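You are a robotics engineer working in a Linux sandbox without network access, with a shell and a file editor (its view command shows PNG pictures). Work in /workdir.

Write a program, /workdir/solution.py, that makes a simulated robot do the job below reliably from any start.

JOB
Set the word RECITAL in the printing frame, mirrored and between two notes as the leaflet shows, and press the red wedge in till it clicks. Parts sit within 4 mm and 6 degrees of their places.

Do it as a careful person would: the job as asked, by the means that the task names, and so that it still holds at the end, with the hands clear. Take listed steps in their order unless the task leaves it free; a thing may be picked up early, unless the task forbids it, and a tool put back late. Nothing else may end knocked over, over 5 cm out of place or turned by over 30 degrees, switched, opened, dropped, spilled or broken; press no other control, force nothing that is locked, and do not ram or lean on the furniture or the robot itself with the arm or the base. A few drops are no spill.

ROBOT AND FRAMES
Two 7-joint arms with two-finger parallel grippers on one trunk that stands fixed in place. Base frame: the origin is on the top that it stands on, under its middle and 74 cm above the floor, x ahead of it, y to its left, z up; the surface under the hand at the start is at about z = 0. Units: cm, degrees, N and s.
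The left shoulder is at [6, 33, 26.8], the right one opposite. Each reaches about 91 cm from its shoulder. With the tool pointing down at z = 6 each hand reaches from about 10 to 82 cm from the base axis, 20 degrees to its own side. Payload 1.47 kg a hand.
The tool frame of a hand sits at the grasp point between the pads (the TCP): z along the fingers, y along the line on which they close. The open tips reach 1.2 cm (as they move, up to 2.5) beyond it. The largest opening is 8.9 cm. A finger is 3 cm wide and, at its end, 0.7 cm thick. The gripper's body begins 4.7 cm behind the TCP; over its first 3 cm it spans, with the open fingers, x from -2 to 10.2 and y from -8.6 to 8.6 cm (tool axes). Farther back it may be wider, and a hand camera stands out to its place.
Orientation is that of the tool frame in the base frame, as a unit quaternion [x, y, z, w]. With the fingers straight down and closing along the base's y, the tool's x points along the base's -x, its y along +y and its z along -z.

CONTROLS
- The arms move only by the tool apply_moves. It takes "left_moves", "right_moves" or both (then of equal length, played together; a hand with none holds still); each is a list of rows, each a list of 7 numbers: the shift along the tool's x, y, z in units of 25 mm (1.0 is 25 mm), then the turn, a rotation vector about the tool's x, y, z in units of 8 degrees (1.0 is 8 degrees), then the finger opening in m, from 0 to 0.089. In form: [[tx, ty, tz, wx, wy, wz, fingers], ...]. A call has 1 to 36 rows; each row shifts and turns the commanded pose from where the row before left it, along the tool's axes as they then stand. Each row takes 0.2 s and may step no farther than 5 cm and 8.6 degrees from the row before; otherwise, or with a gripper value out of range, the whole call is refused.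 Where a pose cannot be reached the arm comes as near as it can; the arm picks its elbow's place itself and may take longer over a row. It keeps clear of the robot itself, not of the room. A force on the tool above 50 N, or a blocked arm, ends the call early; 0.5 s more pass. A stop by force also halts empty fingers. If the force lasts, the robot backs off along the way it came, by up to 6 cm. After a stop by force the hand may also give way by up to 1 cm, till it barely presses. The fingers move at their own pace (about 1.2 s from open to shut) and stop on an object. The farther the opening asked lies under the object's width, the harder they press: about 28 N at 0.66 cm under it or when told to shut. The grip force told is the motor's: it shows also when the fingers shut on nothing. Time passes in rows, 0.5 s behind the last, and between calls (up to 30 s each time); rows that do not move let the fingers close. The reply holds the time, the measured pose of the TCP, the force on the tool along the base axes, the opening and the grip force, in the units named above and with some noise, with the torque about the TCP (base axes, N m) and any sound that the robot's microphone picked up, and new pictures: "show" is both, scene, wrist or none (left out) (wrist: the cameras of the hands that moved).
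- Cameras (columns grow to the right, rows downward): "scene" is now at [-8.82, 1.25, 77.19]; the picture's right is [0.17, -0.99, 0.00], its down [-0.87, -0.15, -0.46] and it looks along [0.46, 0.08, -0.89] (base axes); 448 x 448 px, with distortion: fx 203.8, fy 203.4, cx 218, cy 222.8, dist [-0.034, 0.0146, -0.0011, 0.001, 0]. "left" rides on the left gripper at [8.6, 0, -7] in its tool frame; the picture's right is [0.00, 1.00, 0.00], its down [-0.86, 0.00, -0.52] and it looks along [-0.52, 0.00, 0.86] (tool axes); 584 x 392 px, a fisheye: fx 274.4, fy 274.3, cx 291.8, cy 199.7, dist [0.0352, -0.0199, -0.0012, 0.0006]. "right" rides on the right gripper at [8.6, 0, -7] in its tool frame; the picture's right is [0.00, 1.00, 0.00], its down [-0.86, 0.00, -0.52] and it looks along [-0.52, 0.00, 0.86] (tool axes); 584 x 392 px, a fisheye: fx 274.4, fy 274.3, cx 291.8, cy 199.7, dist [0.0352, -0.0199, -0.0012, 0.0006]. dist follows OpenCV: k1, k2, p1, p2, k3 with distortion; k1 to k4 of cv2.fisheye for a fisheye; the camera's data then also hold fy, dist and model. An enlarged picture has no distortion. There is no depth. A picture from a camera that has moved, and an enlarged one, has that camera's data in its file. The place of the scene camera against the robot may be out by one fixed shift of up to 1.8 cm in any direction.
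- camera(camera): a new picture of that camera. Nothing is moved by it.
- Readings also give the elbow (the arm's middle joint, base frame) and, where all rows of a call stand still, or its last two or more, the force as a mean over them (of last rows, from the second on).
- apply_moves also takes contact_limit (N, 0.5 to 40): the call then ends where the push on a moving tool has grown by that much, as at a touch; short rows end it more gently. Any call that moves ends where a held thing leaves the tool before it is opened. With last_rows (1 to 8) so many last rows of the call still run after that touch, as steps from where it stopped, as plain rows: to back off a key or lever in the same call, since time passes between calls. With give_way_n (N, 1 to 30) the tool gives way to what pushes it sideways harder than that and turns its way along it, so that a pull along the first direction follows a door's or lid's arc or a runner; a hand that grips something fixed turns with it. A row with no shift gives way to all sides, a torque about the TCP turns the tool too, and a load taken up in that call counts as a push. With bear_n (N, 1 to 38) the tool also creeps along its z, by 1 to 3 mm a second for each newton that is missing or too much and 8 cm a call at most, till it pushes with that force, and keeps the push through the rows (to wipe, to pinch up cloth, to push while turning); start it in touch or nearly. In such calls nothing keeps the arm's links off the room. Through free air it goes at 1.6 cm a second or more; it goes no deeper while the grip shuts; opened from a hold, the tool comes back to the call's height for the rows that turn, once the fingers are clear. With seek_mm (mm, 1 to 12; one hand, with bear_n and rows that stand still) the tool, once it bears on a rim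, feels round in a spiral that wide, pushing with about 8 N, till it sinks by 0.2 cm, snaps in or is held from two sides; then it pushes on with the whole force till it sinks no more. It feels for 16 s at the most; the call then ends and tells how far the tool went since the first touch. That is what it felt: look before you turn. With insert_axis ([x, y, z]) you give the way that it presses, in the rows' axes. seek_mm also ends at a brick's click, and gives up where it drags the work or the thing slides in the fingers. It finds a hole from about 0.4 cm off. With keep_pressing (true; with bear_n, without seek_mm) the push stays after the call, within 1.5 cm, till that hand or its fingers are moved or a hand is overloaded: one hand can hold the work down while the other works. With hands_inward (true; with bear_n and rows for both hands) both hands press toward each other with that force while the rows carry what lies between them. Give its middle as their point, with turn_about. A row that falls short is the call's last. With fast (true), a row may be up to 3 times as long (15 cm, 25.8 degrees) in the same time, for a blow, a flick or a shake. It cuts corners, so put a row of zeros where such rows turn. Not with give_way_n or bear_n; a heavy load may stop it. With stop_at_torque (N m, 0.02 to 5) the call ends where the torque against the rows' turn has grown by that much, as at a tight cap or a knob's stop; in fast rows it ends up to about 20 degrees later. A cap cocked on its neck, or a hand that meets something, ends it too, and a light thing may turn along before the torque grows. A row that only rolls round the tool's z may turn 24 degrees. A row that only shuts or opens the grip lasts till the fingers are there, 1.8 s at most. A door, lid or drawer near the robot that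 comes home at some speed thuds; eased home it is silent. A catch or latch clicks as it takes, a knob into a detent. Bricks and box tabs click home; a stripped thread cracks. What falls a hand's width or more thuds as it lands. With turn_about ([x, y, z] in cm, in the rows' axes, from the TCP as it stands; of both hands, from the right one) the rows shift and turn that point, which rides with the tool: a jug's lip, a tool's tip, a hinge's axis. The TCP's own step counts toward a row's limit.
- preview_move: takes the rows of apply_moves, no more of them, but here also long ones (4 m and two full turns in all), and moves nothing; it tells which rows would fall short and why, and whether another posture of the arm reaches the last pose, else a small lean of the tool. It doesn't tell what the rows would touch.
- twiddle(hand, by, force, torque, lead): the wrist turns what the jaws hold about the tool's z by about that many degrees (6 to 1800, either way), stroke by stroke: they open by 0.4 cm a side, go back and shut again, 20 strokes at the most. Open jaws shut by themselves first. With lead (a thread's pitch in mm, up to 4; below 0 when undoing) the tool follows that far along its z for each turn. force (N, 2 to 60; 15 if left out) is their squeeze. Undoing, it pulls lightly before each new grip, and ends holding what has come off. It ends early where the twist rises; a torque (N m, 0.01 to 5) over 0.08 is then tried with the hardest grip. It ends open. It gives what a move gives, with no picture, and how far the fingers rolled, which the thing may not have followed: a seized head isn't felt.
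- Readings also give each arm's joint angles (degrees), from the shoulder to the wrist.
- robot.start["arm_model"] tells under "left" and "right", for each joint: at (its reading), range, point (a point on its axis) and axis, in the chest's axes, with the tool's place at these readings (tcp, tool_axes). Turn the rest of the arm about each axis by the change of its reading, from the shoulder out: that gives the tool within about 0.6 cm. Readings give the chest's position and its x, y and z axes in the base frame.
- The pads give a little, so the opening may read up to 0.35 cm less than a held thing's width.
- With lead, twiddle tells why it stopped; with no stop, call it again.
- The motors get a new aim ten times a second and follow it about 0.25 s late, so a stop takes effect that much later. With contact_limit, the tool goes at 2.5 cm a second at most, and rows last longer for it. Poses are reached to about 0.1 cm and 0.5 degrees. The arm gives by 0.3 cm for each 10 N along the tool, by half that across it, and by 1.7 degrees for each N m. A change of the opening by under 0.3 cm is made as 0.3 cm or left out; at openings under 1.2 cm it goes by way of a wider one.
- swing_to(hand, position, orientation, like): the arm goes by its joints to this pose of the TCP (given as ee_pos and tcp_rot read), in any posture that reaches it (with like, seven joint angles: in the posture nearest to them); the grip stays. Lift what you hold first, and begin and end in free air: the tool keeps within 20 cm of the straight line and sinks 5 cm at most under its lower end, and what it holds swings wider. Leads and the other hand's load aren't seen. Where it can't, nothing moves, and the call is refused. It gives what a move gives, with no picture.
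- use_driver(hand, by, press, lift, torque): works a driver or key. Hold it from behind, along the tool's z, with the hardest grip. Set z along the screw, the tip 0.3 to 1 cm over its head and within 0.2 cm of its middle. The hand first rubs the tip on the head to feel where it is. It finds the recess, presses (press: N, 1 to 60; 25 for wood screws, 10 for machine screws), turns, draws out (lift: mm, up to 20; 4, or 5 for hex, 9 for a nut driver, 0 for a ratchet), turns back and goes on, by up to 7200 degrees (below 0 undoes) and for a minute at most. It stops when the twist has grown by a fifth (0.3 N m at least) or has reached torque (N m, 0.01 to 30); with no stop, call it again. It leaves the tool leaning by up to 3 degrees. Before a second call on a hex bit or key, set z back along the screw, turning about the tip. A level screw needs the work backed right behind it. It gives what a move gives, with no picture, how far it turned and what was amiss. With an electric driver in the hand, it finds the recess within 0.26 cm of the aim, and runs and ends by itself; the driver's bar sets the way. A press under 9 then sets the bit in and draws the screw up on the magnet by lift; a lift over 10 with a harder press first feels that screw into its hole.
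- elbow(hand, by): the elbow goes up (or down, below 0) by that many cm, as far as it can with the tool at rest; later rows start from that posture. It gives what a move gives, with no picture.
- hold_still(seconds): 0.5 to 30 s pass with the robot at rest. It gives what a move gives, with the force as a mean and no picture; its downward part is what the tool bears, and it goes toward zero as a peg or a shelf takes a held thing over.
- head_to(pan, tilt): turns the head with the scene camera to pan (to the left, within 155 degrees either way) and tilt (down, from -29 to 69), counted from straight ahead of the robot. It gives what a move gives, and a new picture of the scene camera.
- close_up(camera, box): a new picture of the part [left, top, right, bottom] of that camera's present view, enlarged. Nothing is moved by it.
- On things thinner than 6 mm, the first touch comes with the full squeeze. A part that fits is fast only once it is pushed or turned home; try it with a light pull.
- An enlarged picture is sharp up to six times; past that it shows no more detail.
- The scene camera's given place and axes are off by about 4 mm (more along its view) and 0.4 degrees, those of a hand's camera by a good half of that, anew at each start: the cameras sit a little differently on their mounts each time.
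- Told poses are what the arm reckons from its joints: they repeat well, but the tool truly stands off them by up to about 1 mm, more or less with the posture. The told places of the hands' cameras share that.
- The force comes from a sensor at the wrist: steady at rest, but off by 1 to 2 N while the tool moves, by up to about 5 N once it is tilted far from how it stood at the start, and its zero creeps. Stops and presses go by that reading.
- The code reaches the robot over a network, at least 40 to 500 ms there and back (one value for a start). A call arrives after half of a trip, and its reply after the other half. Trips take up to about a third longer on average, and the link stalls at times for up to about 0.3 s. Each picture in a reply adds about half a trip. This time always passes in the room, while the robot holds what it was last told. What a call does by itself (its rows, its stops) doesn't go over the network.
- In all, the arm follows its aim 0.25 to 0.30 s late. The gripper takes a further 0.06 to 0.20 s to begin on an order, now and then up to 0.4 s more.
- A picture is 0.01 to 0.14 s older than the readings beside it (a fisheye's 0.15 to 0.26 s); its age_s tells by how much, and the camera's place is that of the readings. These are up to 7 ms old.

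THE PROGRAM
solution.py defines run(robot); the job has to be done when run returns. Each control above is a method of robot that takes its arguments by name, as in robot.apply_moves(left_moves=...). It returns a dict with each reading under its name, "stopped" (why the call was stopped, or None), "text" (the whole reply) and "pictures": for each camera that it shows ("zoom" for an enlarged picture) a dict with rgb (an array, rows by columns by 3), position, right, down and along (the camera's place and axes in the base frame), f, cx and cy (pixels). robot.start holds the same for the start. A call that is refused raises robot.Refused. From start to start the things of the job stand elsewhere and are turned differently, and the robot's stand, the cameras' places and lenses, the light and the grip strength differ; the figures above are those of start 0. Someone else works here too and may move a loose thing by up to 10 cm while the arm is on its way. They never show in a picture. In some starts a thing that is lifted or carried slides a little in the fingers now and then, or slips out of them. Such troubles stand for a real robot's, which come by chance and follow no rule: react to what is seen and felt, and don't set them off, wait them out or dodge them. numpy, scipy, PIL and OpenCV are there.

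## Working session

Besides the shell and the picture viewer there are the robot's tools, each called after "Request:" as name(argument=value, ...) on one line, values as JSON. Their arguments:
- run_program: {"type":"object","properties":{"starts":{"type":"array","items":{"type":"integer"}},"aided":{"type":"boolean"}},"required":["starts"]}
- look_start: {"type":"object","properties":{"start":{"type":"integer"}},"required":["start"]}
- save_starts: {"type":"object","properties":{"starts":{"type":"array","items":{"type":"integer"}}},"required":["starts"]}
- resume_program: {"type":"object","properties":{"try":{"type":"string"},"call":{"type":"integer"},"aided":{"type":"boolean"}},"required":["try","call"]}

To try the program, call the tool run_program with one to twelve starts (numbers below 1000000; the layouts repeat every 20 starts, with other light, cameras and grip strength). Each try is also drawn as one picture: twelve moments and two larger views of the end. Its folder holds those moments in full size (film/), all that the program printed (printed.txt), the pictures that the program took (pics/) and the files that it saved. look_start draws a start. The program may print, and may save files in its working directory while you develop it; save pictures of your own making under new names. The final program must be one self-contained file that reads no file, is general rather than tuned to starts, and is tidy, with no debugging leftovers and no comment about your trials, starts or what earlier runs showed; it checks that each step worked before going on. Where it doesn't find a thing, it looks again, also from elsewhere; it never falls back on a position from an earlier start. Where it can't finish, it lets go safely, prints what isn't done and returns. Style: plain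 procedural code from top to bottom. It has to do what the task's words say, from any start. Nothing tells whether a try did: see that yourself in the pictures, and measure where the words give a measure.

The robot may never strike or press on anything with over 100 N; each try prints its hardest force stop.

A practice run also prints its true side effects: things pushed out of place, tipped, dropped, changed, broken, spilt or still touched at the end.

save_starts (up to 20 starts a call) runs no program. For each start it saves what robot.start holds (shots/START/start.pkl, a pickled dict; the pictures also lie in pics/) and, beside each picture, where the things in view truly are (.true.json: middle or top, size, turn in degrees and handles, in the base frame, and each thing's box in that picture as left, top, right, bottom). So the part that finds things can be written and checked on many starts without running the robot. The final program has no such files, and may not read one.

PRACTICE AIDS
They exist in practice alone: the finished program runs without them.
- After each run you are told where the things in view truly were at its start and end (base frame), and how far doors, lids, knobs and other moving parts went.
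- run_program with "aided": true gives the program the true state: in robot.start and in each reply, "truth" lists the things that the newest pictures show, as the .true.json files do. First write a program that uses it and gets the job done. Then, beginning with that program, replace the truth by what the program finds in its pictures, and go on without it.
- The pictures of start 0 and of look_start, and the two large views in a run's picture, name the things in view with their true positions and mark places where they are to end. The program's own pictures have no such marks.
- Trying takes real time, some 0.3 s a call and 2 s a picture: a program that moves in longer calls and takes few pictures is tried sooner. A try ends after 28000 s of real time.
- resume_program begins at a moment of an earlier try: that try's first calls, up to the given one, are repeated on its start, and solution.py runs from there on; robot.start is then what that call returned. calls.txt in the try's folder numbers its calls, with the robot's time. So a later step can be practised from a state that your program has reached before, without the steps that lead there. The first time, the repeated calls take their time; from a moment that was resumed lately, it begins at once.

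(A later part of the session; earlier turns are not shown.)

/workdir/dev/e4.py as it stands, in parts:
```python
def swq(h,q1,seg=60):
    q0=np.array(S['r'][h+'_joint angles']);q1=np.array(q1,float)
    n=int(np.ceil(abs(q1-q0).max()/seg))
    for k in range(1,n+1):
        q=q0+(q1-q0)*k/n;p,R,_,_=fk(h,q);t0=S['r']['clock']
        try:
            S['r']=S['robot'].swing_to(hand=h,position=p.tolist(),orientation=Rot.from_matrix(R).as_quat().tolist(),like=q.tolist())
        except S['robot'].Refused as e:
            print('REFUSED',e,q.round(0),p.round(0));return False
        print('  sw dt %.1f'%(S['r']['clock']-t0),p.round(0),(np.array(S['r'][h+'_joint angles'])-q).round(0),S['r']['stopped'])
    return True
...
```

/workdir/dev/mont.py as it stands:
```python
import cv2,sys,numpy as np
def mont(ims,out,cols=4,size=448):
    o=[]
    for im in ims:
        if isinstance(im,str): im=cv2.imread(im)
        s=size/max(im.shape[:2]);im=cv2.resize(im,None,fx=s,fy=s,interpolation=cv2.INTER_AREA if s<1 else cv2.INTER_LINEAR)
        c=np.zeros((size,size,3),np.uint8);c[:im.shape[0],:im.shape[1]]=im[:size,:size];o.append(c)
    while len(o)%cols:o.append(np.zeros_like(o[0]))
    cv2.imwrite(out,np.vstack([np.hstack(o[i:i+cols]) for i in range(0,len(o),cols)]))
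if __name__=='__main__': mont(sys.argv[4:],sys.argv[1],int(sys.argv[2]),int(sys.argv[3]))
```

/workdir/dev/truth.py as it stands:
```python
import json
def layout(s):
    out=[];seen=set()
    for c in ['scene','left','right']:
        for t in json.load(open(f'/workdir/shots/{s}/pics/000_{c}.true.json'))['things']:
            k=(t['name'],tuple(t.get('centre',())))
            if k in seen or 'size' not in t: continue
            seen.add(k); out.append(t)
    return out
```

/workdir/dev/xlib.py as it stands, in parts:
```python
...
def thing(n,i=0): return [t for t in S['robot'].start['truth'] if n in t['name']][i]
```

View /workdir/v/r.png

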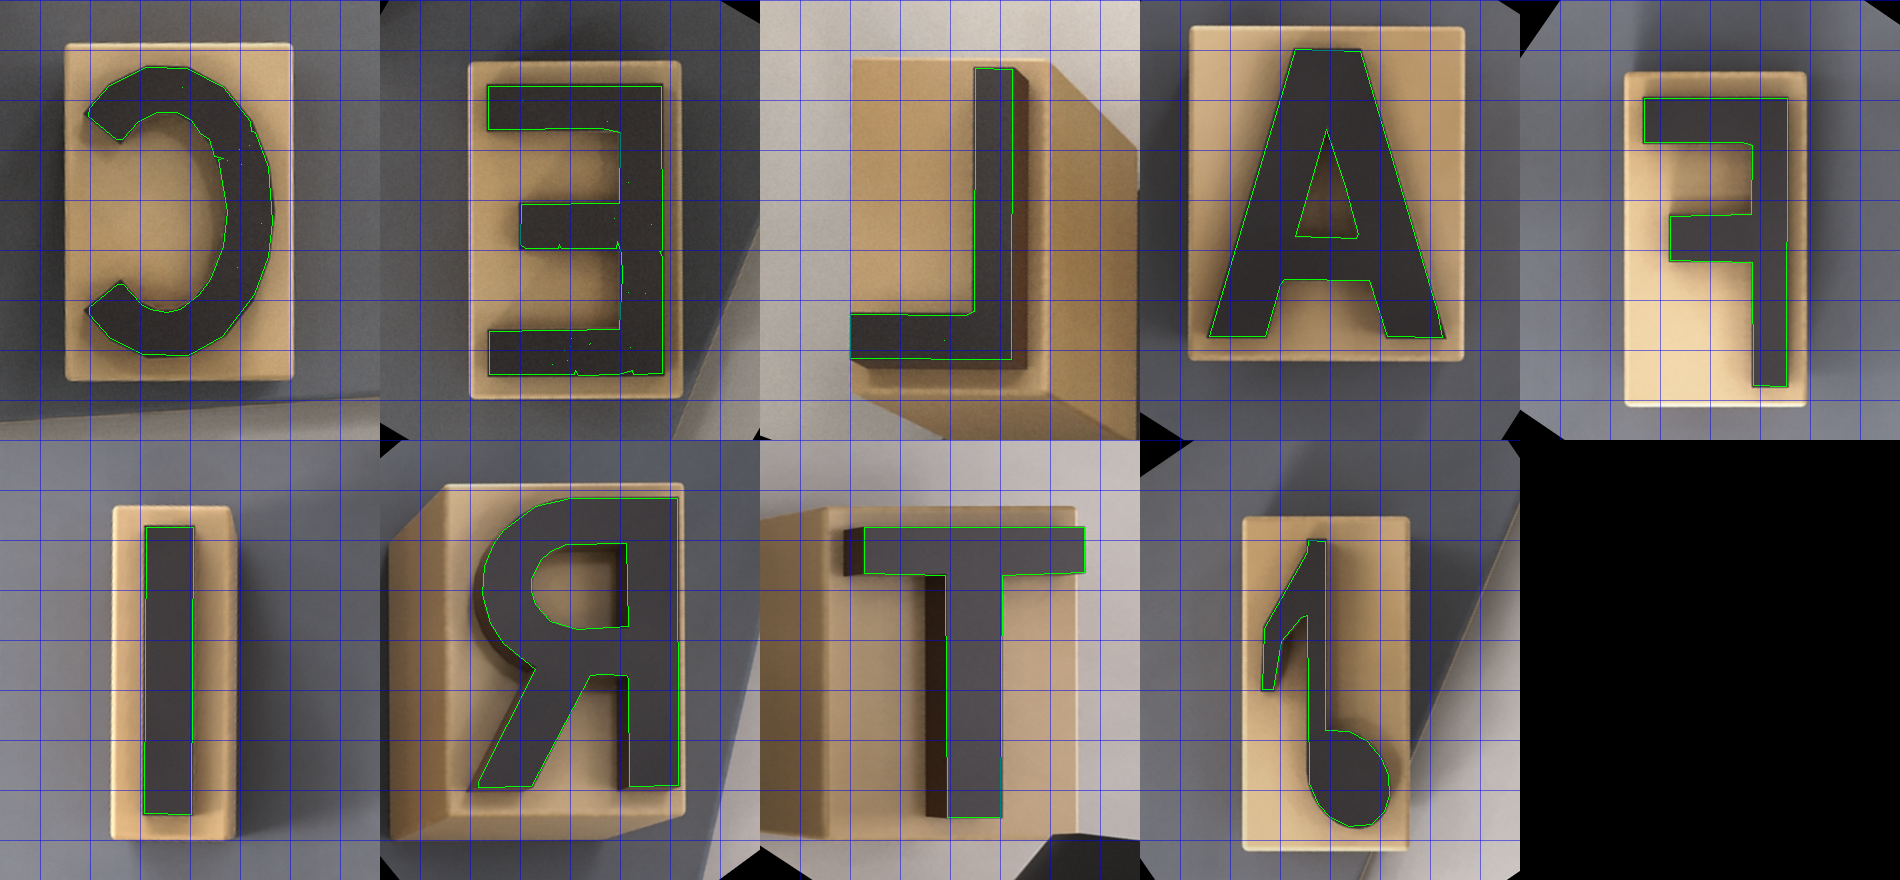

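```bash
cd /workdir; cat > dev/p1_base.py <<'EOF'
"""Sets RECITAL in the printing frame, mirrored and between two notes, and presses the wedge home.

Lengths are in cm, angles in degrees. A pose is a pair (place, rotation matrix) in the base frame.
"""
from types import SimpleNamespace

import cv2
import numpy as np
from scipy.optimize import least_squares
from scipy.spatial.transform import Rotation

# ---------------------------------------------------------------- the parts

# The leaflet's steps. They fill the slot from left to right, with the frame's label in front.
STEPS = ['note', 'L', 'A', 'T', 'I', 'C', 'E', 'R', 'note', 'wedge']

# A part's axes are those of the frame when it is set: x to the right, y to the back, z up.
WIDTH = {'note': 1.7, 'L': 2.0, 'A': 2.8, 'T': 2.6, 'I': 1.2, 'C': 2.3, 'E': 2.2, 'R': 2.4, 'F': 1.8}
SIZE = {kind: np.array([width, 3.4, 2.0]) for kind, width in WIDTH.items()}
SIZE['wedge'] = np.array([1.6, 3.2, 3.4])
RELIEF = 0.3

# Outlines of the raised faces as x, y pairs in tenths of a millimetre; a second outline is a hole.
GLYPHS = {
    'note': [[-19, 145, -19, 132, -63, 56, -65, -7, -51, -7, -44, 42, -19, 72, -17, -100, -8, -122, 4, -135,
              22, -145, 46, -142, 59, -129, 65, -112, 63, -92, 56, -74, 42, -57, 24, -47, 1, -46, 1, 145]],
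    'L': [[81, 145, 42, 145, 42, -99, -81, -99, -81, -145, 81, -145]],
    'A': [[-33, 145, -118, -145, -61, -145, -44, -87, 44, -87, 61, -145, 118, -145, 33, 145],
          [0, 64, 32, -43, -32, -43]],
    'T': [[-110, 145, -110, 98, -28, 98, -28, -145, 28, -145, 28, 98, 110, 98, 110, 145]],
    'I': [[-25, 145, -25, -145, 25, -145, 25, 145]],
    'C': [[-35, 145, -71, 127, -94, 99, -60, 71, -42, 90, -14, 100, 11, 91, 33, 60, 46, 0, 33, -60, 11, -91,
           -14, -100, -42, -90, -60, -71, -94, -99, -71, -127, -35, -145, 8, -145, 43, -125, 74, -84, 88, -45,
           94, 0, 88, 45, 74, 84, 43, 125, 8, 145]],
    'E': [[-88, 145, -88, 100, 44, 100, 44, 27, -56, 27, -56, -19, 44, -19, 44, -100, -88, -100, -88, -145,
           88, -145, 88, 145]],
    'R': [[-43, 137, -75, 113, -94, 76, -97, 48, -88, 19, -75, -1, -44, -26, -102, -145, -46, -145, 12, -33,
           50, -33, 50, -145, 101, -145, 101, 145, -8, 145],
          [-38, 82, -12, 98, 49, 99, 49, 15, -1, 14, -28, 22, -43, 38, -47, 60]],
    'F': [[-72, 145, -72, 100, 36, 100, 36, 27, -46, 27, -46, -19, 36, -19, 36, -145, 72, -145, 72, 145]],
    'wedge': [],
}

FRAME_HALF = np.array([11.55, 3.43])
FRAME_TOP = 1.6
SLOT_HALF_LENGTH = 10.35
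SLOT_Y = 0.5
SLOT_FLOOR = 0.4
LABEL_Y = -2.4
BOARD_HALF = np.array([11.0, 9.5])
BOARD_TOP = 0.6
LEAFLET_HALF_WIDTH = 21.0
LEAFLET_HALF_DEPTH = 9.65
LEAFLET_HEIGHT = 26.5

UP = np.array([0.0, 0.0, 1.0])
SIDE = {'left': 1, 'right': -1}

W = SimpleNamespace()  # what is known about the robot and the table


class Trouble(Exception):
    """A step did not work and has to be tried anew."""


# ---------------------------------------------------------------- geometry

def turn(axis, degrees):
    """Rotation matrices about a coordinate axis."""
    angle = np.radians(np.asarray(degrees, float))
    i, j = (axis + 1) % 3, (axis + 2) % 3
    R = np.zeros(angle.shape + (3, 3))
    R[..., axis, axis] = 1
    R[..., i, i] = R[..., j, j] = np.cos(angle)
    R[..., j, i] = np.sin(angle)
    R[..., i, j] = -np.sin(angle)
    return R


def spin(vector):
    """The rotation matrix of a rotation vector in radians."""
    return cv2.Rodrigues(np.asarray(vector, float))[0]


def turn_between(R0, R1):
    """The rotation vector in degrees that leads from R0 to R1, in the axes of R0."""
    return np.degrees(Rotation.from_matrix(R0.T @ R1).as_rotvec())


def norm(vectors):
    return np.linalg.norm(vectors, axis=-1)


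def unit(vector):
    return vector / norm(vector)


def wrap(degrees):
    return (degrees + 180) % 360 - 180


def heading_of(vector):
    return np.degrees(np.arctan2(vector[1], vector[0]))


def lattice(*axes):
    """All combinations of the given coordinates, one to a row."""
    return np.stack(np.meshgrid(*axes, indexing='ij'), -1).reshape(-1, len(axes)).astype(float)


def corners(half):
    return lattice(*[(-1, 1)] * len(half)) * half


def down(heading, tilt=0.0):
    """The tool pointing down with its camera toward heading; tilt raises the camera's side."""
    return turn(2, heading) @ turn(0, 180) @ turn(1, tilt)


def body_points(kind):
    """The corners of a part's body. The wedge's foot is chamfered."""
    half = SIZE[kind] / 2
    if kind != 'wedge':
        return corners(half)
    rings = ((half[2], 0), (0.6 - half[2], 0), (-half[2], 0.15))
    return np.vstack([lattice((-half[0] + cut, half[0] - cut), (-half[1] + cut, half[1] - cut), [z])
                      for z, cut in rings])


BODY = {kind: body_points(kind) for kind in SIZE}
ROUNDED = {kind: np.vstack([points - 0.025 * np.sign(points) * (1 - keep) for keep in np.eye(3)])
           for kind, points in BODY.items()}
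FACE = {kind: [np.column_stack([np.reshape(line, (-1, 2)) / 100, np.full(len(line) // 2, SIZE[kind][2] / 2 + RELIEF)])
               for line in lines] for kind, lines in GLYPHS.items()}
OUTLINE = {kind: np.vstack([BODY[kind]] + FACE[kind]) for kind in SIZE}

# The six ways in which a part can rest, and how many quarter turns each is from upright.
RESTS = [np.eye(3), turn(1, 90), turn(1, -90), turn(0, 90), turn(0, -90), turn(1, 180)]
TURNS_NEEDED = [0, 1, 1, 1, 1, 2]


def make_part(kind, place, R, **notes):
    return SimpleNamespace(**{'kind': kind, 'place': np.array(place, float), 'R': R, 'sure': False, 'looks': 0,
                              'misfit': 0.0, **notes})


def lowest(kind, R):
    """How far the part reaches below its middle."""
    return -(OUTLINE[kind] @ R[2]).min()


def rest_of(R):
    """Which of RESTS is nearest to the orientation R."""
    return int(np.argmax([R[2] @ rest[2] for rest in RESTS]))


def lean_of(R):
    return np.degrees(np.arccos(min(1.0, R[2] @ RESTS[rest_of(R)][2])))


def levelled(R):
    """R with its lean taken out."""
    rest = RESTS[rest_of(R)]
    flat = R @ rest.T
    return turn(2, np.degrees(np.arctan2(flat[1, 0] - flat[0, 1], flat[0, 0] + flat[1, 1]))) @ rest


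def to_world(thing, points):
    return thing.place + np.asarray(points, float) @ thing.R.T


def to_local(thing, points):
    return (points - thing.place) @ thing.R


def flat_thing(x, y, heading):
    return SimpleNamespace(place=np.array([x, y, 0.0]), R=turn(2, heading))


def outside_by(thing, half, points):
    """How far points lie outside a rectangle on the table; below 0 inside."""
    return (abs(to_local(thing, points)[..., :2]) - half).max(-1)

EOF
cat > dev/p3_fit.py <<'EOF'

# ---------------------------------------------------------------- pictures

def project(picture, points):
    """The pixels at which points show."""
    v = (points - picture.place) @ picture.axes.T
    k = picture.dist
    if picture.model == 'fisheye':
        radius = norm(v[..., :2])[..., None] + 1e-9
        a = np.arctan2(radius, v[..., 2:])
        xy = v[..., :2] / radius * a * (1 + k[0] * a ** 2 + k[1] * a ** 4 + k[2] * a ** 6 + k[3] * a ** 8)
    else:
        xy = v[..., :2] / np.maximum(v[..., 2:], 1e-3)
        if picture.model == 'radial':
            r2 = np.minimum((xy ** 2).sum(-1, keepdims=True), 3)
            xy = xy * (1 + k[0] * r2 + k[1] * r2 ** 2)
    return xy * picture.f + picture.centre


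def sample(picture, layer, points, outside=0.0):
    """The values of one of a picture's layers at a 2-d array of points."""
    pixels = np.clip(project(picture, points), -1e4, 1e4).astype(np.float32)
    return cv2.remap(layer, pixels, None, cv2.INTER_LINEAR, borderValue=outside)


def in_picture(picture, points, border=2):
    pixels = project(picture, points)
    return ((pixels > border) & (pixels < np.array(picture.rgb.shape[1::-1]) - 1 - border)).all(-1)


def white_balance(rgb):
    """Gains that make the table grey."""
    pixels = rgb.reshape(-1, 3).astype(np.float32)
    light = pixels.mean(1)
    pale = (np.ptp(pixels, axis=1) < 0.25 * light) & (light > np.median(light)) & (pixels.max(1) < 250)
    colour = np.median(pixels[pale], axis=0) if pale.sum() > 500 else np.ones(3, np.float32)
    return colour.mean() / colour


def add_layers(picture, gains):
    """Tells for each pixel, from 0 to 1, how much it looks like wood, the wedge or the frame."""
    r, g, b = cv2.split(cv2.GaussianBlur((picture.rgb * gains).astype(np.float32), (0, 0), 0.7))
    warmth = (r - b) / (r + b + 30)
    warm = np.clip((warmth - 0.07) / 0.08, 0, 1)
    reddish = np.clip((0.24 - (g - b) / (abs(r - b) + 4)) / 0.1, 0, 1) * np.clip((r - g - 12) / 10, 0, 1)
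    picture.wood = warm * (1 - reddish)
    picture.red = np.clip((warmth - 0.1) / 0.1, 0, 1) * reddish
    picture.blue = np.clip((-warmth - 0.11) / 0.08, 0, 1)
    picture.light = r


# ---------------------------------------------------------------- fitting a part's model to a picture

def window(picture, place, scale, width):
    """A small pinhole view from the picture's camera, centred on place, with scale pixels to the cm."""
    along = unit(place - picture.place)
    right = unit(np.cross(picture.axes[1], along))
    size = 2 * int(scale * width / 2)
    view = SimpleNamespace(place=picture.place, axes=np.array([right, np.cross(along, right), along]), model=None,
                           dist=None, f=scale * norm(place - picture.place), centre=(size - 1) / 2, size=size,
                           scale=scale)
    steps = (np.arange(size) - view.centre) / scale
    view.points = place + steps[None, :, None] * view.axes[0] + steps[:, None, None] * view.axes[1]
    return view


def paint(canvas, view, kind, place, R, body=255, face=0):
    """Draws a part: its body and the flanks of its glyph in one shade, the glyph's face in another."""
    def pixels(points):
        return np.rint(project(view, place + points @ R.T) * 16).astype(np.int32)

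    hull = cv2.convexHull(pixels(ROUNDED[kind]))
    tops = [pixels(line) for line in FACE[kind]]
    for line, top in zip(FACE[kind], tops):
        foot = pixels(line - RELIEF * UP)
        for flank in np.stack([top, np.roll(top, 1, 0), np.roll(foot, 1, 0), foot], 1):
            cv2.fillConvexPoly(canvas, flank, body, shift=4)
    cv2.fillConvexPoly(canvas, hull, body, shift=4)
    if tops and (view.place - place) @ R[:, 2] > SIZE[kind][2] / 2 + RELIEF:
        cv2.fillPoly(canvas, tops, face, shift=4)
    return canvas


def blank(view):
    return np.zeros((view.size, view.size), np.uint8)


def soften(image, sigma):
    """Halves an image and blurs it by sigma pixels of the half."""
    half = cv2.resize(image, None, fx=0.5, fy=0.5, interpolation=cv2.INTER_AREA).astype(np.float32)
    return cv2.GaussianBlur(half, (0, 0), sigma)


def evidence(picture, place, red, others, scale, width=7.2):
    """A window with the colour seen in it, the other parts behind place, and which pixels count."""
    view = window(picture, place, scale, width)
    view.seen = sample(picture, picture.red if red else picture.wood, view.points)
    view.behind = blank(view)
    covered = blank(view)
    for other in sorted(others, key=lambda part: -norm(part.place - view.place)):
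        offset = view.axes @ (other.place - place)
        if norm(offset[:2]) > width:
            continue
        if other.place[2] > place[2] - 1 and offset[2] < 0:
            paint(covered, view, other.kind, other.place, other.R, 1, 1)
        else:
            paint(view.behind, view, other.kind, other.place, other.R, 255 * ((other.kind == 'wedge') == red))
    view.counts = (in_picture(picture, view.points) & (covered == 0)).astype(np.float32)
    return view


def refine(view, part, sigma, rounds, height_weight=0.0):
    """Moves and turns a part until its drawing matches the view. Notes the area left unmatched as its error."""
    blur = sigma * view.scale / 2
    seen = soften(view.seen, blur)
    weight = soften(view.counts, blur) * 2 / view.scale
    middle = part.place[2] - lowest(part.kind, part.R)
    steps = sigma * np.array([0.7, 0.7, 0.4 * norm(part.place - view.place), 0.6, 0.6, 0.5])

    def moved(pose, change):
        return pose[0] + change[:3] @ view.axes, spin(change[3:] @ view.axes) @ pose[1]

    def residual(pose):
        drawn = soften(paint(view.behind.copy(), view, part.kind, *pose), blur) / 255
        afloat = pose[0][2] - lowest(part.kind, pose[1]) - middle
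        return np.append((drawn - seen) * weight, height_weight * afloat)

    pose = part.place, part.R
    now = residual(pose)
    for _ in range(rounds):
        slopes = np.array([residual(moved(pose, step)) - residual(moved(pose, -step)) for step in np.diag(steps)]) / 2
        normal = slopes @ slopes.T
        change = -np.linalg.solve(normal + (1e-3 * np.trace(normal) / 6 + 1e-9) * np.eye(6), slopes @ now)
        trials = [moved(pose, np.clip(change * gain, -5, 5) * steps) for gain in (0.5, 1.0, 2.0)]
        results = [residual(trial) for trial in trials]
        best = int(np.argmin([result @ result for result in results]))
        gained = now @ now - results[best] @ results[best]
        if gained > 0:
            pose, now = trials[best], results[best]
        if gained < 0.004 * (now @ now):
            break
    part.place, part.R = pose
    part.error = now @ now
    shape = paint(blank(view), view, part.kind, *pose, 255, 255)
    near = soften(shape, 0.1 * view.scale / 2) > 10
    part.misfit = (now[:-1][near.ravel()] ** 2).sum() / max((shape > 0).sum() / view.scale ** 2, 0.1)
    part.in_view = view.counts[shape > 0].mean() if shape.any() else 0.0
    return part


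def first_guesses(picture, place, red, others):
    """Tries every kind of part, resting every way, around place; gives the likeliest."""
    view = evidence(picture, place, red, others, 16, 9.0)
    seen = soften(view.seen * view.counts * (view.behind == 0), 0.7)
    small = window(picture, place, 16, 5.5)
    guesses = []
    for kind in ['wedge'] if red else WIDTH:
        for rest in RESTS:
            scores = []
            for R in turn(2, np.arange(0, 360, 15)) @ rest:
                drawn = soften(paint(blank(small), small, kind, place, R), 0.7) / 255
                match = cv2.matchTemplate(seen, drawn, cv2.TM_CCORR)
                _, peak, _, at = cv2.minMaxLoc(match)
                scores.append((2 * peak - (drawn ** 2).sum(), R, (np.array(at) - (len(match) - 1) / 2) / 8))
            for i, (score, R, shift) in enumerate(scores):
                if score >= max(scores[i - 1][0], scores[(i + 1) % len(scores)][0]):
                    ray = place + shift @ view.axes[:2] - view.place
                    height = lowest(kind, R) + max(BOARD_TOP / 2, place[2] - 1.6)
                    guesses.append((score, make_part(kind, view.place + ray * (height - view.place[2]) / ray[2], R)))
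    return [part for _, part in sorted(guesses, key=lambda guess: -guess[0])[:14]]


def same_pose(a, b, degrees):
    """Whether two orientations of a part agree. The I and the wedge look the same when turned round."""
    halves = (0, 180) if a.kind in ('I', 'wedge') else (0,)
    return a.kind == b.kind and min(norm(turn_between(a.R @ turn(2, half), b.R)) for half in halves) < degrees


def settle(part, eye):
    """Slides a part along the line of sight onto the surface that it rests on."""
    if lean_of(part.R) < 4:
        part.R = levelled(part.R)
    foot = part.place[2] - lowest(part.kind, part.R)
    level = min((0.0, BOARD_TOP, FRAME_TOP), key=lambda z: abs(z - foot))
    ray = part.place - eye
    if abs(level - foot) < 0.35 or foot < 0:
        part.place = part.place + ray * (level - foot) / ray[2]


def recognise(picture, place, red, others):
    """The part that shows near place, or None."""
    guesses = first_guesses(picture, place, red, others)
    distance = norm(place - picture.place)
    centre = guesses[0].place
    coarse = evidence(picture, centre, red, others, 24)
    guesses = sorted([refine(coarse, part, 0.13, 7, 0.5) for part in guesses], key=lambda part: part.error)
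    distinct = [part for i, part in enumerate(guesses) if not any(same_pose(part, g, 25) for g in guesses[:i])]
    fine = evidence(picture, guesses[0].place, red, others, 64, 6.4)
    finalists = sorted([refine(fine, part, 0.05, 8, (distance / 50) ** 2) for part in distinct[:4]],
                       key=lambda part: part.error)
    best = finalists[0]
    if best.misfit > 0.12 or best.in_view < 0.6:
        return None
    rivals = [part.error for part in finalists[1:] if not same_pose(part, best, 25)]
    best.lead = min(rivals, default=9.0) - best.error
    best.sure = best.misfit < 0.06 and best.lead > (0.02 if red else 0.25)
    best.distance = distance
    settle(best, picture.place)
    return best

EOF
cat > dev/off.py <<'EOF'
import sys,pickle,time,numpy as np,cv2
sys.path.insert(0,'/workdir/dev')
from truth import layout
import glob
for f in sorted(glob.glob('/workdir/dev/p[0-9]_*.py')): exec(compile(open(f).read(),f,'exec'))
np.set_printoptions(linewidth=200,suppress=True,precision=2)
def mkpic(p,gains=np.ones(3)):
    pic=SimpleNamespace(rgb=p['rgb'],place=np.array(p['position']),axes=np.array([p['right'],p['down'],p['along']]),f=np.array([p['f'],p.get('fy',p['f'])]),centre=np.array([p['cx'],p['cy']]),model=p.get('model'),dist=p.get('dist'))
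    add_layers(pic,gains);return pic
def overlay(pic,part,w=6.4,layer=False):
    v=window(pic,part.place,50,w)
    im=sample(pic,pic.rgb,v.points).copy()
    if layer: im=np.dstack([sample(pic,pic.red if part.kind=='wedge' else pic.wood,v.points)*200]*3).astype(np.uint8)
    m=paint(blank(v),v,part.kind,part.place,part.R)
    cs,_=cv2.findContours(m,cv2.RETR_LIST,cv2.CHAIN_APPROX_NONE);cv2.drawContours(im,cs,-1,(0,255,0),1)
    cv2.putText(im,'%s %.3f %.2f'%(part.kind,part.misfit,getattr(part,'lead',0)),(3,16),0,0.55,(255,255,0),2)
    return im[:,:,::-1]
from mont import mont
EOF
cat > /tmp/t.py <<'EOF'
exec(open('/workdir/dev/off.py').read())
ims=[]
for run,s in (('005_start2',2),('004_start0',0)):
  for l in pickle.load(open(f'/workdir/runs/{run}/log.pkl','rb')):
    n=l['tag'].replace(' top','').replace(' obl','')
    if n.startswith('wedge'): n='wedge'
    elif s==0: continue
    t=[t for t in layout(s) if n in t['name']][0]
    pic=mkpic(l['pic'],np.array([.97,1,1.03]) if s==2 else np.ones(3));t0=time.time()
    p=recognise(pic,np.array(t['centre'])+[.5,-.4,-.2],n=='wedge',[])
    if p is None: print(l['tag'],None);continue
    print(l['tag'],p.kind,(p.place-t['centre']),'yaw %.1f'%wrap(heading_of(p.R[:,1])-90-t['yaw']),rest_of(p.R),'lean %.1f mis %.3f lead %.2f t %.1f'%(lean_of(p.R),p.misfit,p.lead,time.time()-t0))
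    ims.append(overlay(pic,p,layer=True))
mont(ims,'/workdir/v/z.png',7,240)
EOF
python3 /tmp/t.py
```

```text
letter c top C [-0.08 -0.17 -0.2 ] yaw 0.2 0 lean 0.0 mis 0.001 lead 1.27 t 0.9
letter c obl C [-0.07 -0.17 -0.2 ] yaw 0.3 0 lean 0.0 mis 0.001 lead 1.09 t 0.9
letter e top E [-0.07 -0.06 -0.2 ] yaw 0.3 0 lean 0.0 mis 0.002 lead 1.03 t 0.9
letter e obl E [-0.05 -0.2  -0.2 ] yaw 0.6 0 lean 0.0 mis 0.002 lead 0.83 t 1.0
letter l top L [-0.17 -0.06 -0.2 ] yaw -0.4 0 lean 0.0 mis 0.000 lead 0.88 t 0.9
letter a top A [-0.23 -0.13 -0.2 ] yaw -0.2 0 lean 0.0 mis 0.001 lead 2.44 t 1.1
letter a obl A [-0.18  0.09 -0.2 ] yaw -0.2 0 lean 0.0 mis 0.001 lead 2.27 t 1.0
letter f top F [-0.18 -0.09 -0.2 ] yaw 0.3 0 lean 0.0 mis 0.011 lead 1.13 t 0.9
letter f obl F [-0.08  0.11 -0.2 ] yaw -0.3 0 lean 0.0 mis 0.007 lead 0.59 t 0.9
letter i top I [-0.24 -0.05 -0.2 ] yaw 179.8 0 lean 0.0 mis 0.002 lead 1.71 t 1.0
letter i obl I [-0.14  0.13 -0.2 ] yaw 179.8 0 lean 0.0 mis 0.001 lead 1.10 t 1.0
letter r top R [-0.19  0.01 -0.2 ] yaw 0.5 0 lean 0.0 mis 0.002 lead 1.49 t 0.9
letter r obl R [-0.19  0.11 -0.2 ] yaw 0.3 0 lean 0.0 mis 0.001 lead 1.03 t 0.9
letter t top T [-0.2   0.14 -0.2 ] yaw 0.3 0 lean 0.0 mis 0.003 lead 0.97 t 1.0
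music top note [-0.15 -0.04 -0.66] yaw 0.2 0 lean 4.3 mis 0.001 lead 0.73 t 1.0
music obl note [-0.08  0.15 -0.2 ] yaw 0.0 0 lean 0.0 mis 0.012 lead 0.57 t 0.9
wedge180 wedge [0.15 0.1  0.  ] yaw 1.8 1 lean 0.0 mis 0.003 lead 0.07 t 0.2
wedge90 wedge [ 0.08 -0.04  0.  ] yaw -178.5 1 lean 0.0 mis 0.001 lead 0.05 t 0.3
wedge0 wedge [ 0.02 -0.11  0.13] yaw -178.3 1 lean 6.6 mis 0.002 lead 0.04 t 0.3
wedge-90 wedge [-0.17  0.03  0.  ] yaw -177.9 1 lean 0.0 mis 0.001 lead 0.05 t 0.2
```

View /workdir/v/z.png

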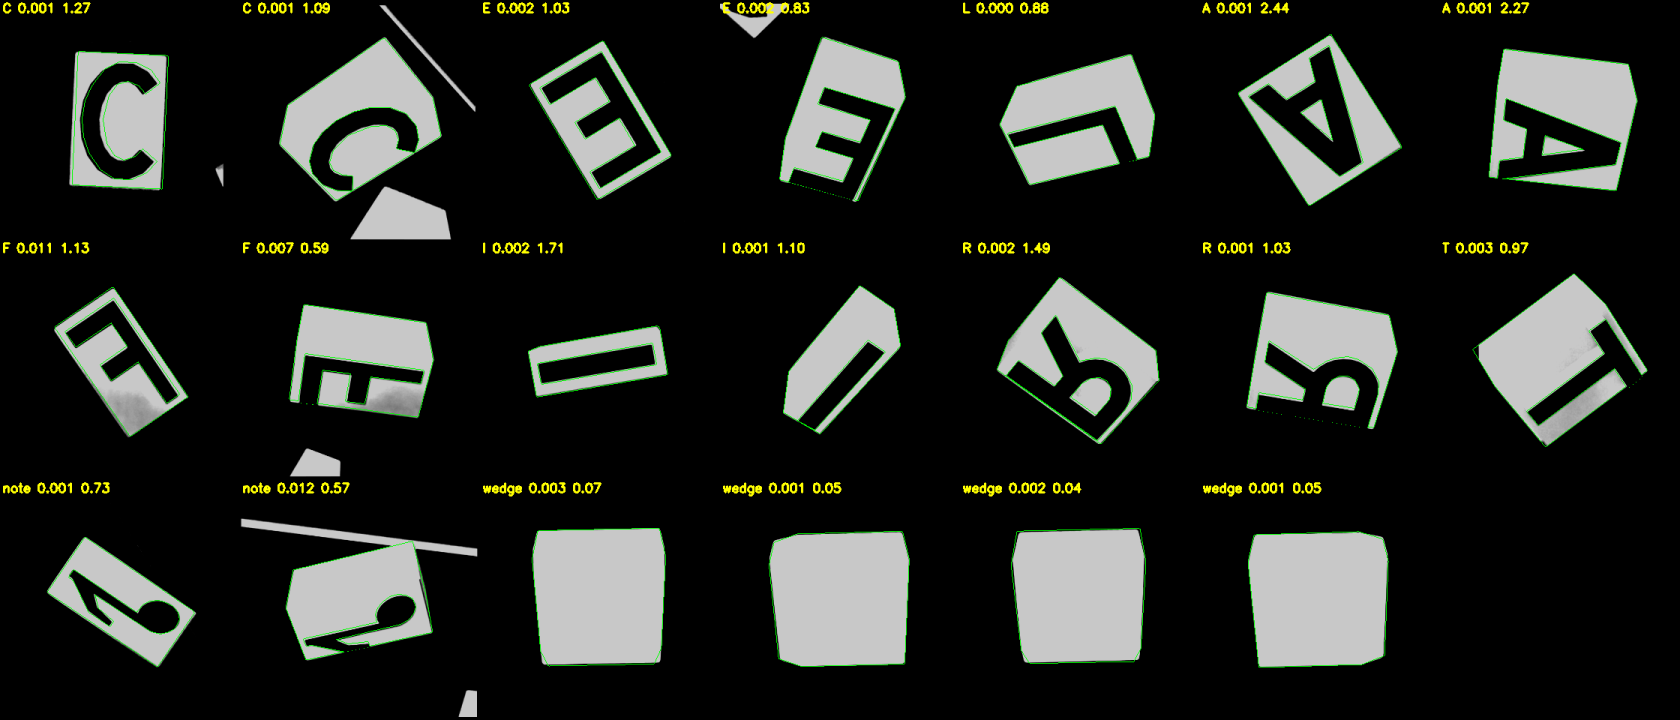

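```bash
cd /workdir; ls -la . dev runs; cat dev/p1_base.py
```

```text
.:
total 40
drwxr-xr-x  8 agent agent 4096 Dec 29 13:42 .
drwxr-xr-x 22 root  root  4096 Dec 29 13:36 ..
drwxr-xr-x  2 agent agent 4096 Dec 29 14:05 dev
drwxr-xr-x  2 agent agent 4096 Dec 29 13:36 pics
drwxr-xr-x  8 agent agent 4096 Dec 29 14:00 runs
drwxr-xr-x 22 agent agent 4096 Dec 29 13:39 shots
-rw-r--r--  1 agent agent 6445 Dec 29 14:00 solution.py
drwxr-xr-x  3 agent agent 4096 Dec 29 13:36 start0
drwxr-xr-x  2 agent agent 4096 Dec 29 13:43 v

dev:
total 64
drwxr-xr-x 2 agent agent  4096 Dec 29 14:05 .
drwxr-xr-x 8 agent agent  4096 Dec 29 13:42 ..
-rw-r--r-- 1 agent agent  1159 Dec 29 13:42 e1.py
-rw-r--r-- 1 agent agent  3398 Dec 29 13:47 e2.py
-rw-r--r-- 1 agent agent  2511 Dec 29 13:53 e3.py
-rw-r--r-- 1 agent agent  2039 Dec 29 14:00 e4.py
-rw-r--r-- 1 agent agent  1865 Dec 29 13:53 kin0.py
-rw-r--r-- 1 agent agent   592 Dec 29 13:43 mont.py
-rw-r--r-- 1 agent agent  1114 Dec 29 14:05 off.py
-rw-r--r-- 1 agent agent  6600 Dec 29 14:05 p1_base.py
-rw-r--r-- 1 agent agent 10107 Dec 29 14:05 p3_fit.py
-rw-r--r-- 1 agent agent   338 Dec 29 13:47 truth.py
-rw-r--r-- 1 agent agent  2541 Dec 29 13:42 xlib.py

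runs:
total 32
drwxr-xr-x 8 agent agent 4096 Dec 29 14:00 .
drwxr-xr-x 8 agent agent 4096 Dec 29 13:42 ..
drwxr-xr-x 3 agent agent 4096 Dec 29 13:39 002_start2
drwxr-xr-x 4 agent agent 4096 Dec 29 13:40 003_start0
drwxr-xr-x 4 agent agent 4096 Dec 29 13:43 004_start0
drwxr-xr-x 4 agent agent 4096 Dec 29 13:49 005_start2
drwxr-xr-x 4 agent agent 4096 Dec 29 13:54 006_start2
drwxr-xr-x 4 agent agent 4096 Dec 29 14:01 007_start2
"""Sets RECITAL in the printing frame, mirrored and between two notes, and presses the wedge home.

Lengths are in cm, angles in degrees. A pose is a pair (place, rotation matrix) in the base frame.
"""
from types import SimpleNamespace

import cv2
import numpy as np
from scipy.optimize import least_squares
from scipy.spatial.transform import Rotation

# ---------------------------------------------------------------- the parts

# The leaflet's steps. They fill the slot from left to right, with the frame's label in front.
STEPS = ['note', 'L', 'A', 'T', 'I', 'C', 'E', 'R', 'note', 'wedge']

# A part's axes are those of the frame when it is set: x to the right, y to the back, z up.
WIDTH = {'note': 1.7, 'L': 2.0, 'A': 2.8, 'T': 2.6, 'I': 1.2, 'C': 2.3, 'E': 2.2, 'R': 2.4, 'F': 1.8}
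SIZE = {kind: np.array([width, 3.4, 2.0]) for kind, width in WIDTH.items()}
SIZE['wedge'] = np.array([1.6, 3.2, 3.4])
RELIEF = 0.3

# Outlines of the raised faces as x, y pairs in tenths of a millimetre; a second outline is a hole.
GLYPHS = {
    'note': [[-19, 145, -19, 132, -63, 56, -65, -7, -51, -7, -44, 42, -19, 72, -17, -100, -8, -122, 4, -135,
              22, -145, 46, -142, 59, -129, 65, -112, 63, -92, 56, -74, 42, -57, 24, -47, 1, -46, 1, 145]],
    'L': [[81, 145, 42, 145, 42, -99, -81, -99, -81, -145, 81, -145]],
    'A': [[-33, 145, -118, -145, -61, -145, -44, -87, 44, -87, 61, -145, 118, -145, 33, 145],
          [0, 64, 32, -43, -32, -43]],
    'T': [[-110, 145, -110, 98, -28, 98, -28, -145, 28, -145, 28, 98, 110, 98, 110, 145]],
    'I': [[-25, 145, -25, -145, 25, -145, 25, 145]],
    'C': [[-35, 145, -71, 127, -94, 99, -60, 71, -42, 90, -14, 100, 11, 91, 33, 60, 46, 0, 33, -60, 11, -91,
           -14, -100, -42, -90, -60, -71, -94, -99, -71, -127, -35, -145, 8, -145, 43, -125, 74, -84, 88, -45,
           94, 0, 88, 45, 74, 84, 43, 125, 8, 145]],
    'E': [[-88, 145, -88, 100, 44, 100, 44, 27, -56, 27, -56, -19, 44, -19, 44, -100, -88, -100, -88, -145,
           88, -145, 88, 145]],
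    'R': [[-43, 137, -75, 113, -94, 76, -97, 48, -88, 19, -75, -1, -44, -26, -102, -145, -46, -145, 12, -33,
           50, -33, 50, -145, 101, -145, 101, 145, -8, 145],
          [-38, 82, -12, 98, 49, 99, 49, 15, -1, 14, -28, 22, -43, 38, -47, 60]],
    'F': [[-72, 145, -72, 100, 36, 100, 36, 27, -46, 27, -46, -19, 36, -19, 36, -145, 72, -145, 72, 145]],
    'wedge': [],
}

FRAME_HALF = np.array([11.55, 3.43])
FRAME_TOP = 1.6
SLOT_HALF_LENGTH = 10.35
SLOT_Y = 0.5
SLOT_FLOOR = 0.4
LABEL_Y = -2.4
BOARD_HALF = np.array([11.0, 9.5])
BOARD_TOP = 0.6
LEAFLET_HALF_WIDTH = 21.0
LEAFLET_HALF_DEPTH = 9.65
LEAFLET_HEIGHT = 26.5

UP = np.array([0.0, 0.0, 1.0])
SIDE = {'left': 1, 'right': -1}

W = SimpleNamespace()  # what is known about the robot and the table


class Trouble(Exception):
    """A step did not work and has to be tried anew."""


# ---------------------------------------------------------------- geometry

def turn(axis, degrees):
    """Rotation matrices about a coordinate axis."""
    angle = np.radians(np.asarray(degrees, float))
    i, j = (axis + 1) % 3, (axis + 2) % 3
    R = np.zeros(angle.shape + (3, 3))
    R[..., axis, axis] = 1
    R[..., i, i] = R[..., j, j] = np.cos(angle)
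    R[..., j, i] = np.sin(angle)
    R[..., i, j] = -np.sin(angle)
    return R


def spin(vector):
    """The rotation matrix of a rotation vector in radians."""
    return cv2.Rodrigues(np.asarray(vector, float))[0]


def turn_between(R0, R1):
    """The rotation vector in degrees that leads from R0 to R1, in the axes of R0."""
    return np.degrees(Rotation.from_matrix(R0.T @ R1).as_rotvec())


def norm(vectors):
    return np.linalg.norm(vectors, axis=-1)


def unit(vector):
    return vector / norm(vector)


def wrap(degrees):
    return (degrees + 180) % 360 - 180


def heading_of(vector):
    return np.degrees(np.arctan2(vector[1], vector[0]))


def lattice(*axes):
    """All combinations of the given coordinates, one to a row."""
    return np.stack(np.meshgrid(*axes, indexing='ij'), -1).reshape(-1, len(axes)).astype(float)


def corners(half):
    return lattice(*[(-1, 1)] * len(half)) * half


def down(heading, tilt=0.0):
    """The tool pointing down with its camera toward heading; tilt raises the camera's side."""
    return turn(2, heading) @ turn(0, 180) @ turn(1, tilt)


def body_points(kind):
    """The corners of a part's body. The wedge's foot is chamfered."""
    half = SIZE[kind] / 2
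    if kind != 'wedge':
        return corners(half)
    rings = ((half[2], 0), (0.6 - half[2], 0), (-half[2], 0.15))
    return np.vstack([lattice((-half[0] + cut, half[0] - cut), (-half[1] + cut, half[1] - cut), [z])
                      for z, cut in rings])


BODY = {kind: body_points(kind) for kind in SIZE}
ROUNDED = {kind: np.vstack([points - 0.025 * np.sign(points) * (1 - keep) for keep in np.eye(3)])
           for kind, points in BODY.items()}
FACE = {kind: [np.column_stack([np.reshape(line, (-1, 2)) / 100, np.full(len(line) // 2, SIZE[kind][2] / 2 + RELIEF)])
               for line in lines] for kind, lines in GLYPHS.items()}
OUTLINE = {kind: np.vstack([BODY[kind]] + FACE[kind]) for kind in SIZE}

# The six ways in which a part can rest, and how many quarter turns each is from upright.
RESTS = [np.eye(3), turn(1, 90), turn(1, -90), turn(0, 90), turn(0, -90), turn(1, 180)]
TURNS_NEEDED = [0, 1, 1, 1, 1, 2]


def make_part(kind, place, R, **notes):
    return SimpleNamespace(**{'kind': kind, 'place': np.array(place, float), 'R': R, 'sure': False, 'looks': 0,
                              'misfit': 0.0, **notes})


def lowest(kind, R):
    """How far the part reaches below its middle."""
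    return -(OUTLINE[kind] @ R[2]).min()


def rest_of(R):
    """Which of RESTS is nearest to the orientation R."""
    return int(np.argmax([R[2] @ rest[2] for rest in RESTS]))


def lean_of(R):
    return np.degrees(np.arccos(min(1.0, R[2] @ RESTS[rest_of(R)][2])))


def levelled(R):
    """R with its lean taken out."""
    rest = RESTS[rest_of(R)]
    flat = R @ rest.T
    return turn(2, np.degrees(np.arctan2(flat[1, 0] - flat[0, 1], flat[0, 0] + flat[1, 1]))) @ rest


def to_world(thing, points):
    return thing.place + np.asarray(points, float) @ thing.R.T


def to_local(thing, points):
    return (points - thing.place) @ thing.R


def flat_thing(x, y, heading):
    return SimpleNamespace(place=np.array([x, y, 0.0]), R=turn(2, heading))


def outside_by(thing, half, points):
    """How far points lie outside a rectangle on the table; below 0 inside."""
    return (abs(to_local(thing, points)[..., :2]) - half).max(-1)
```

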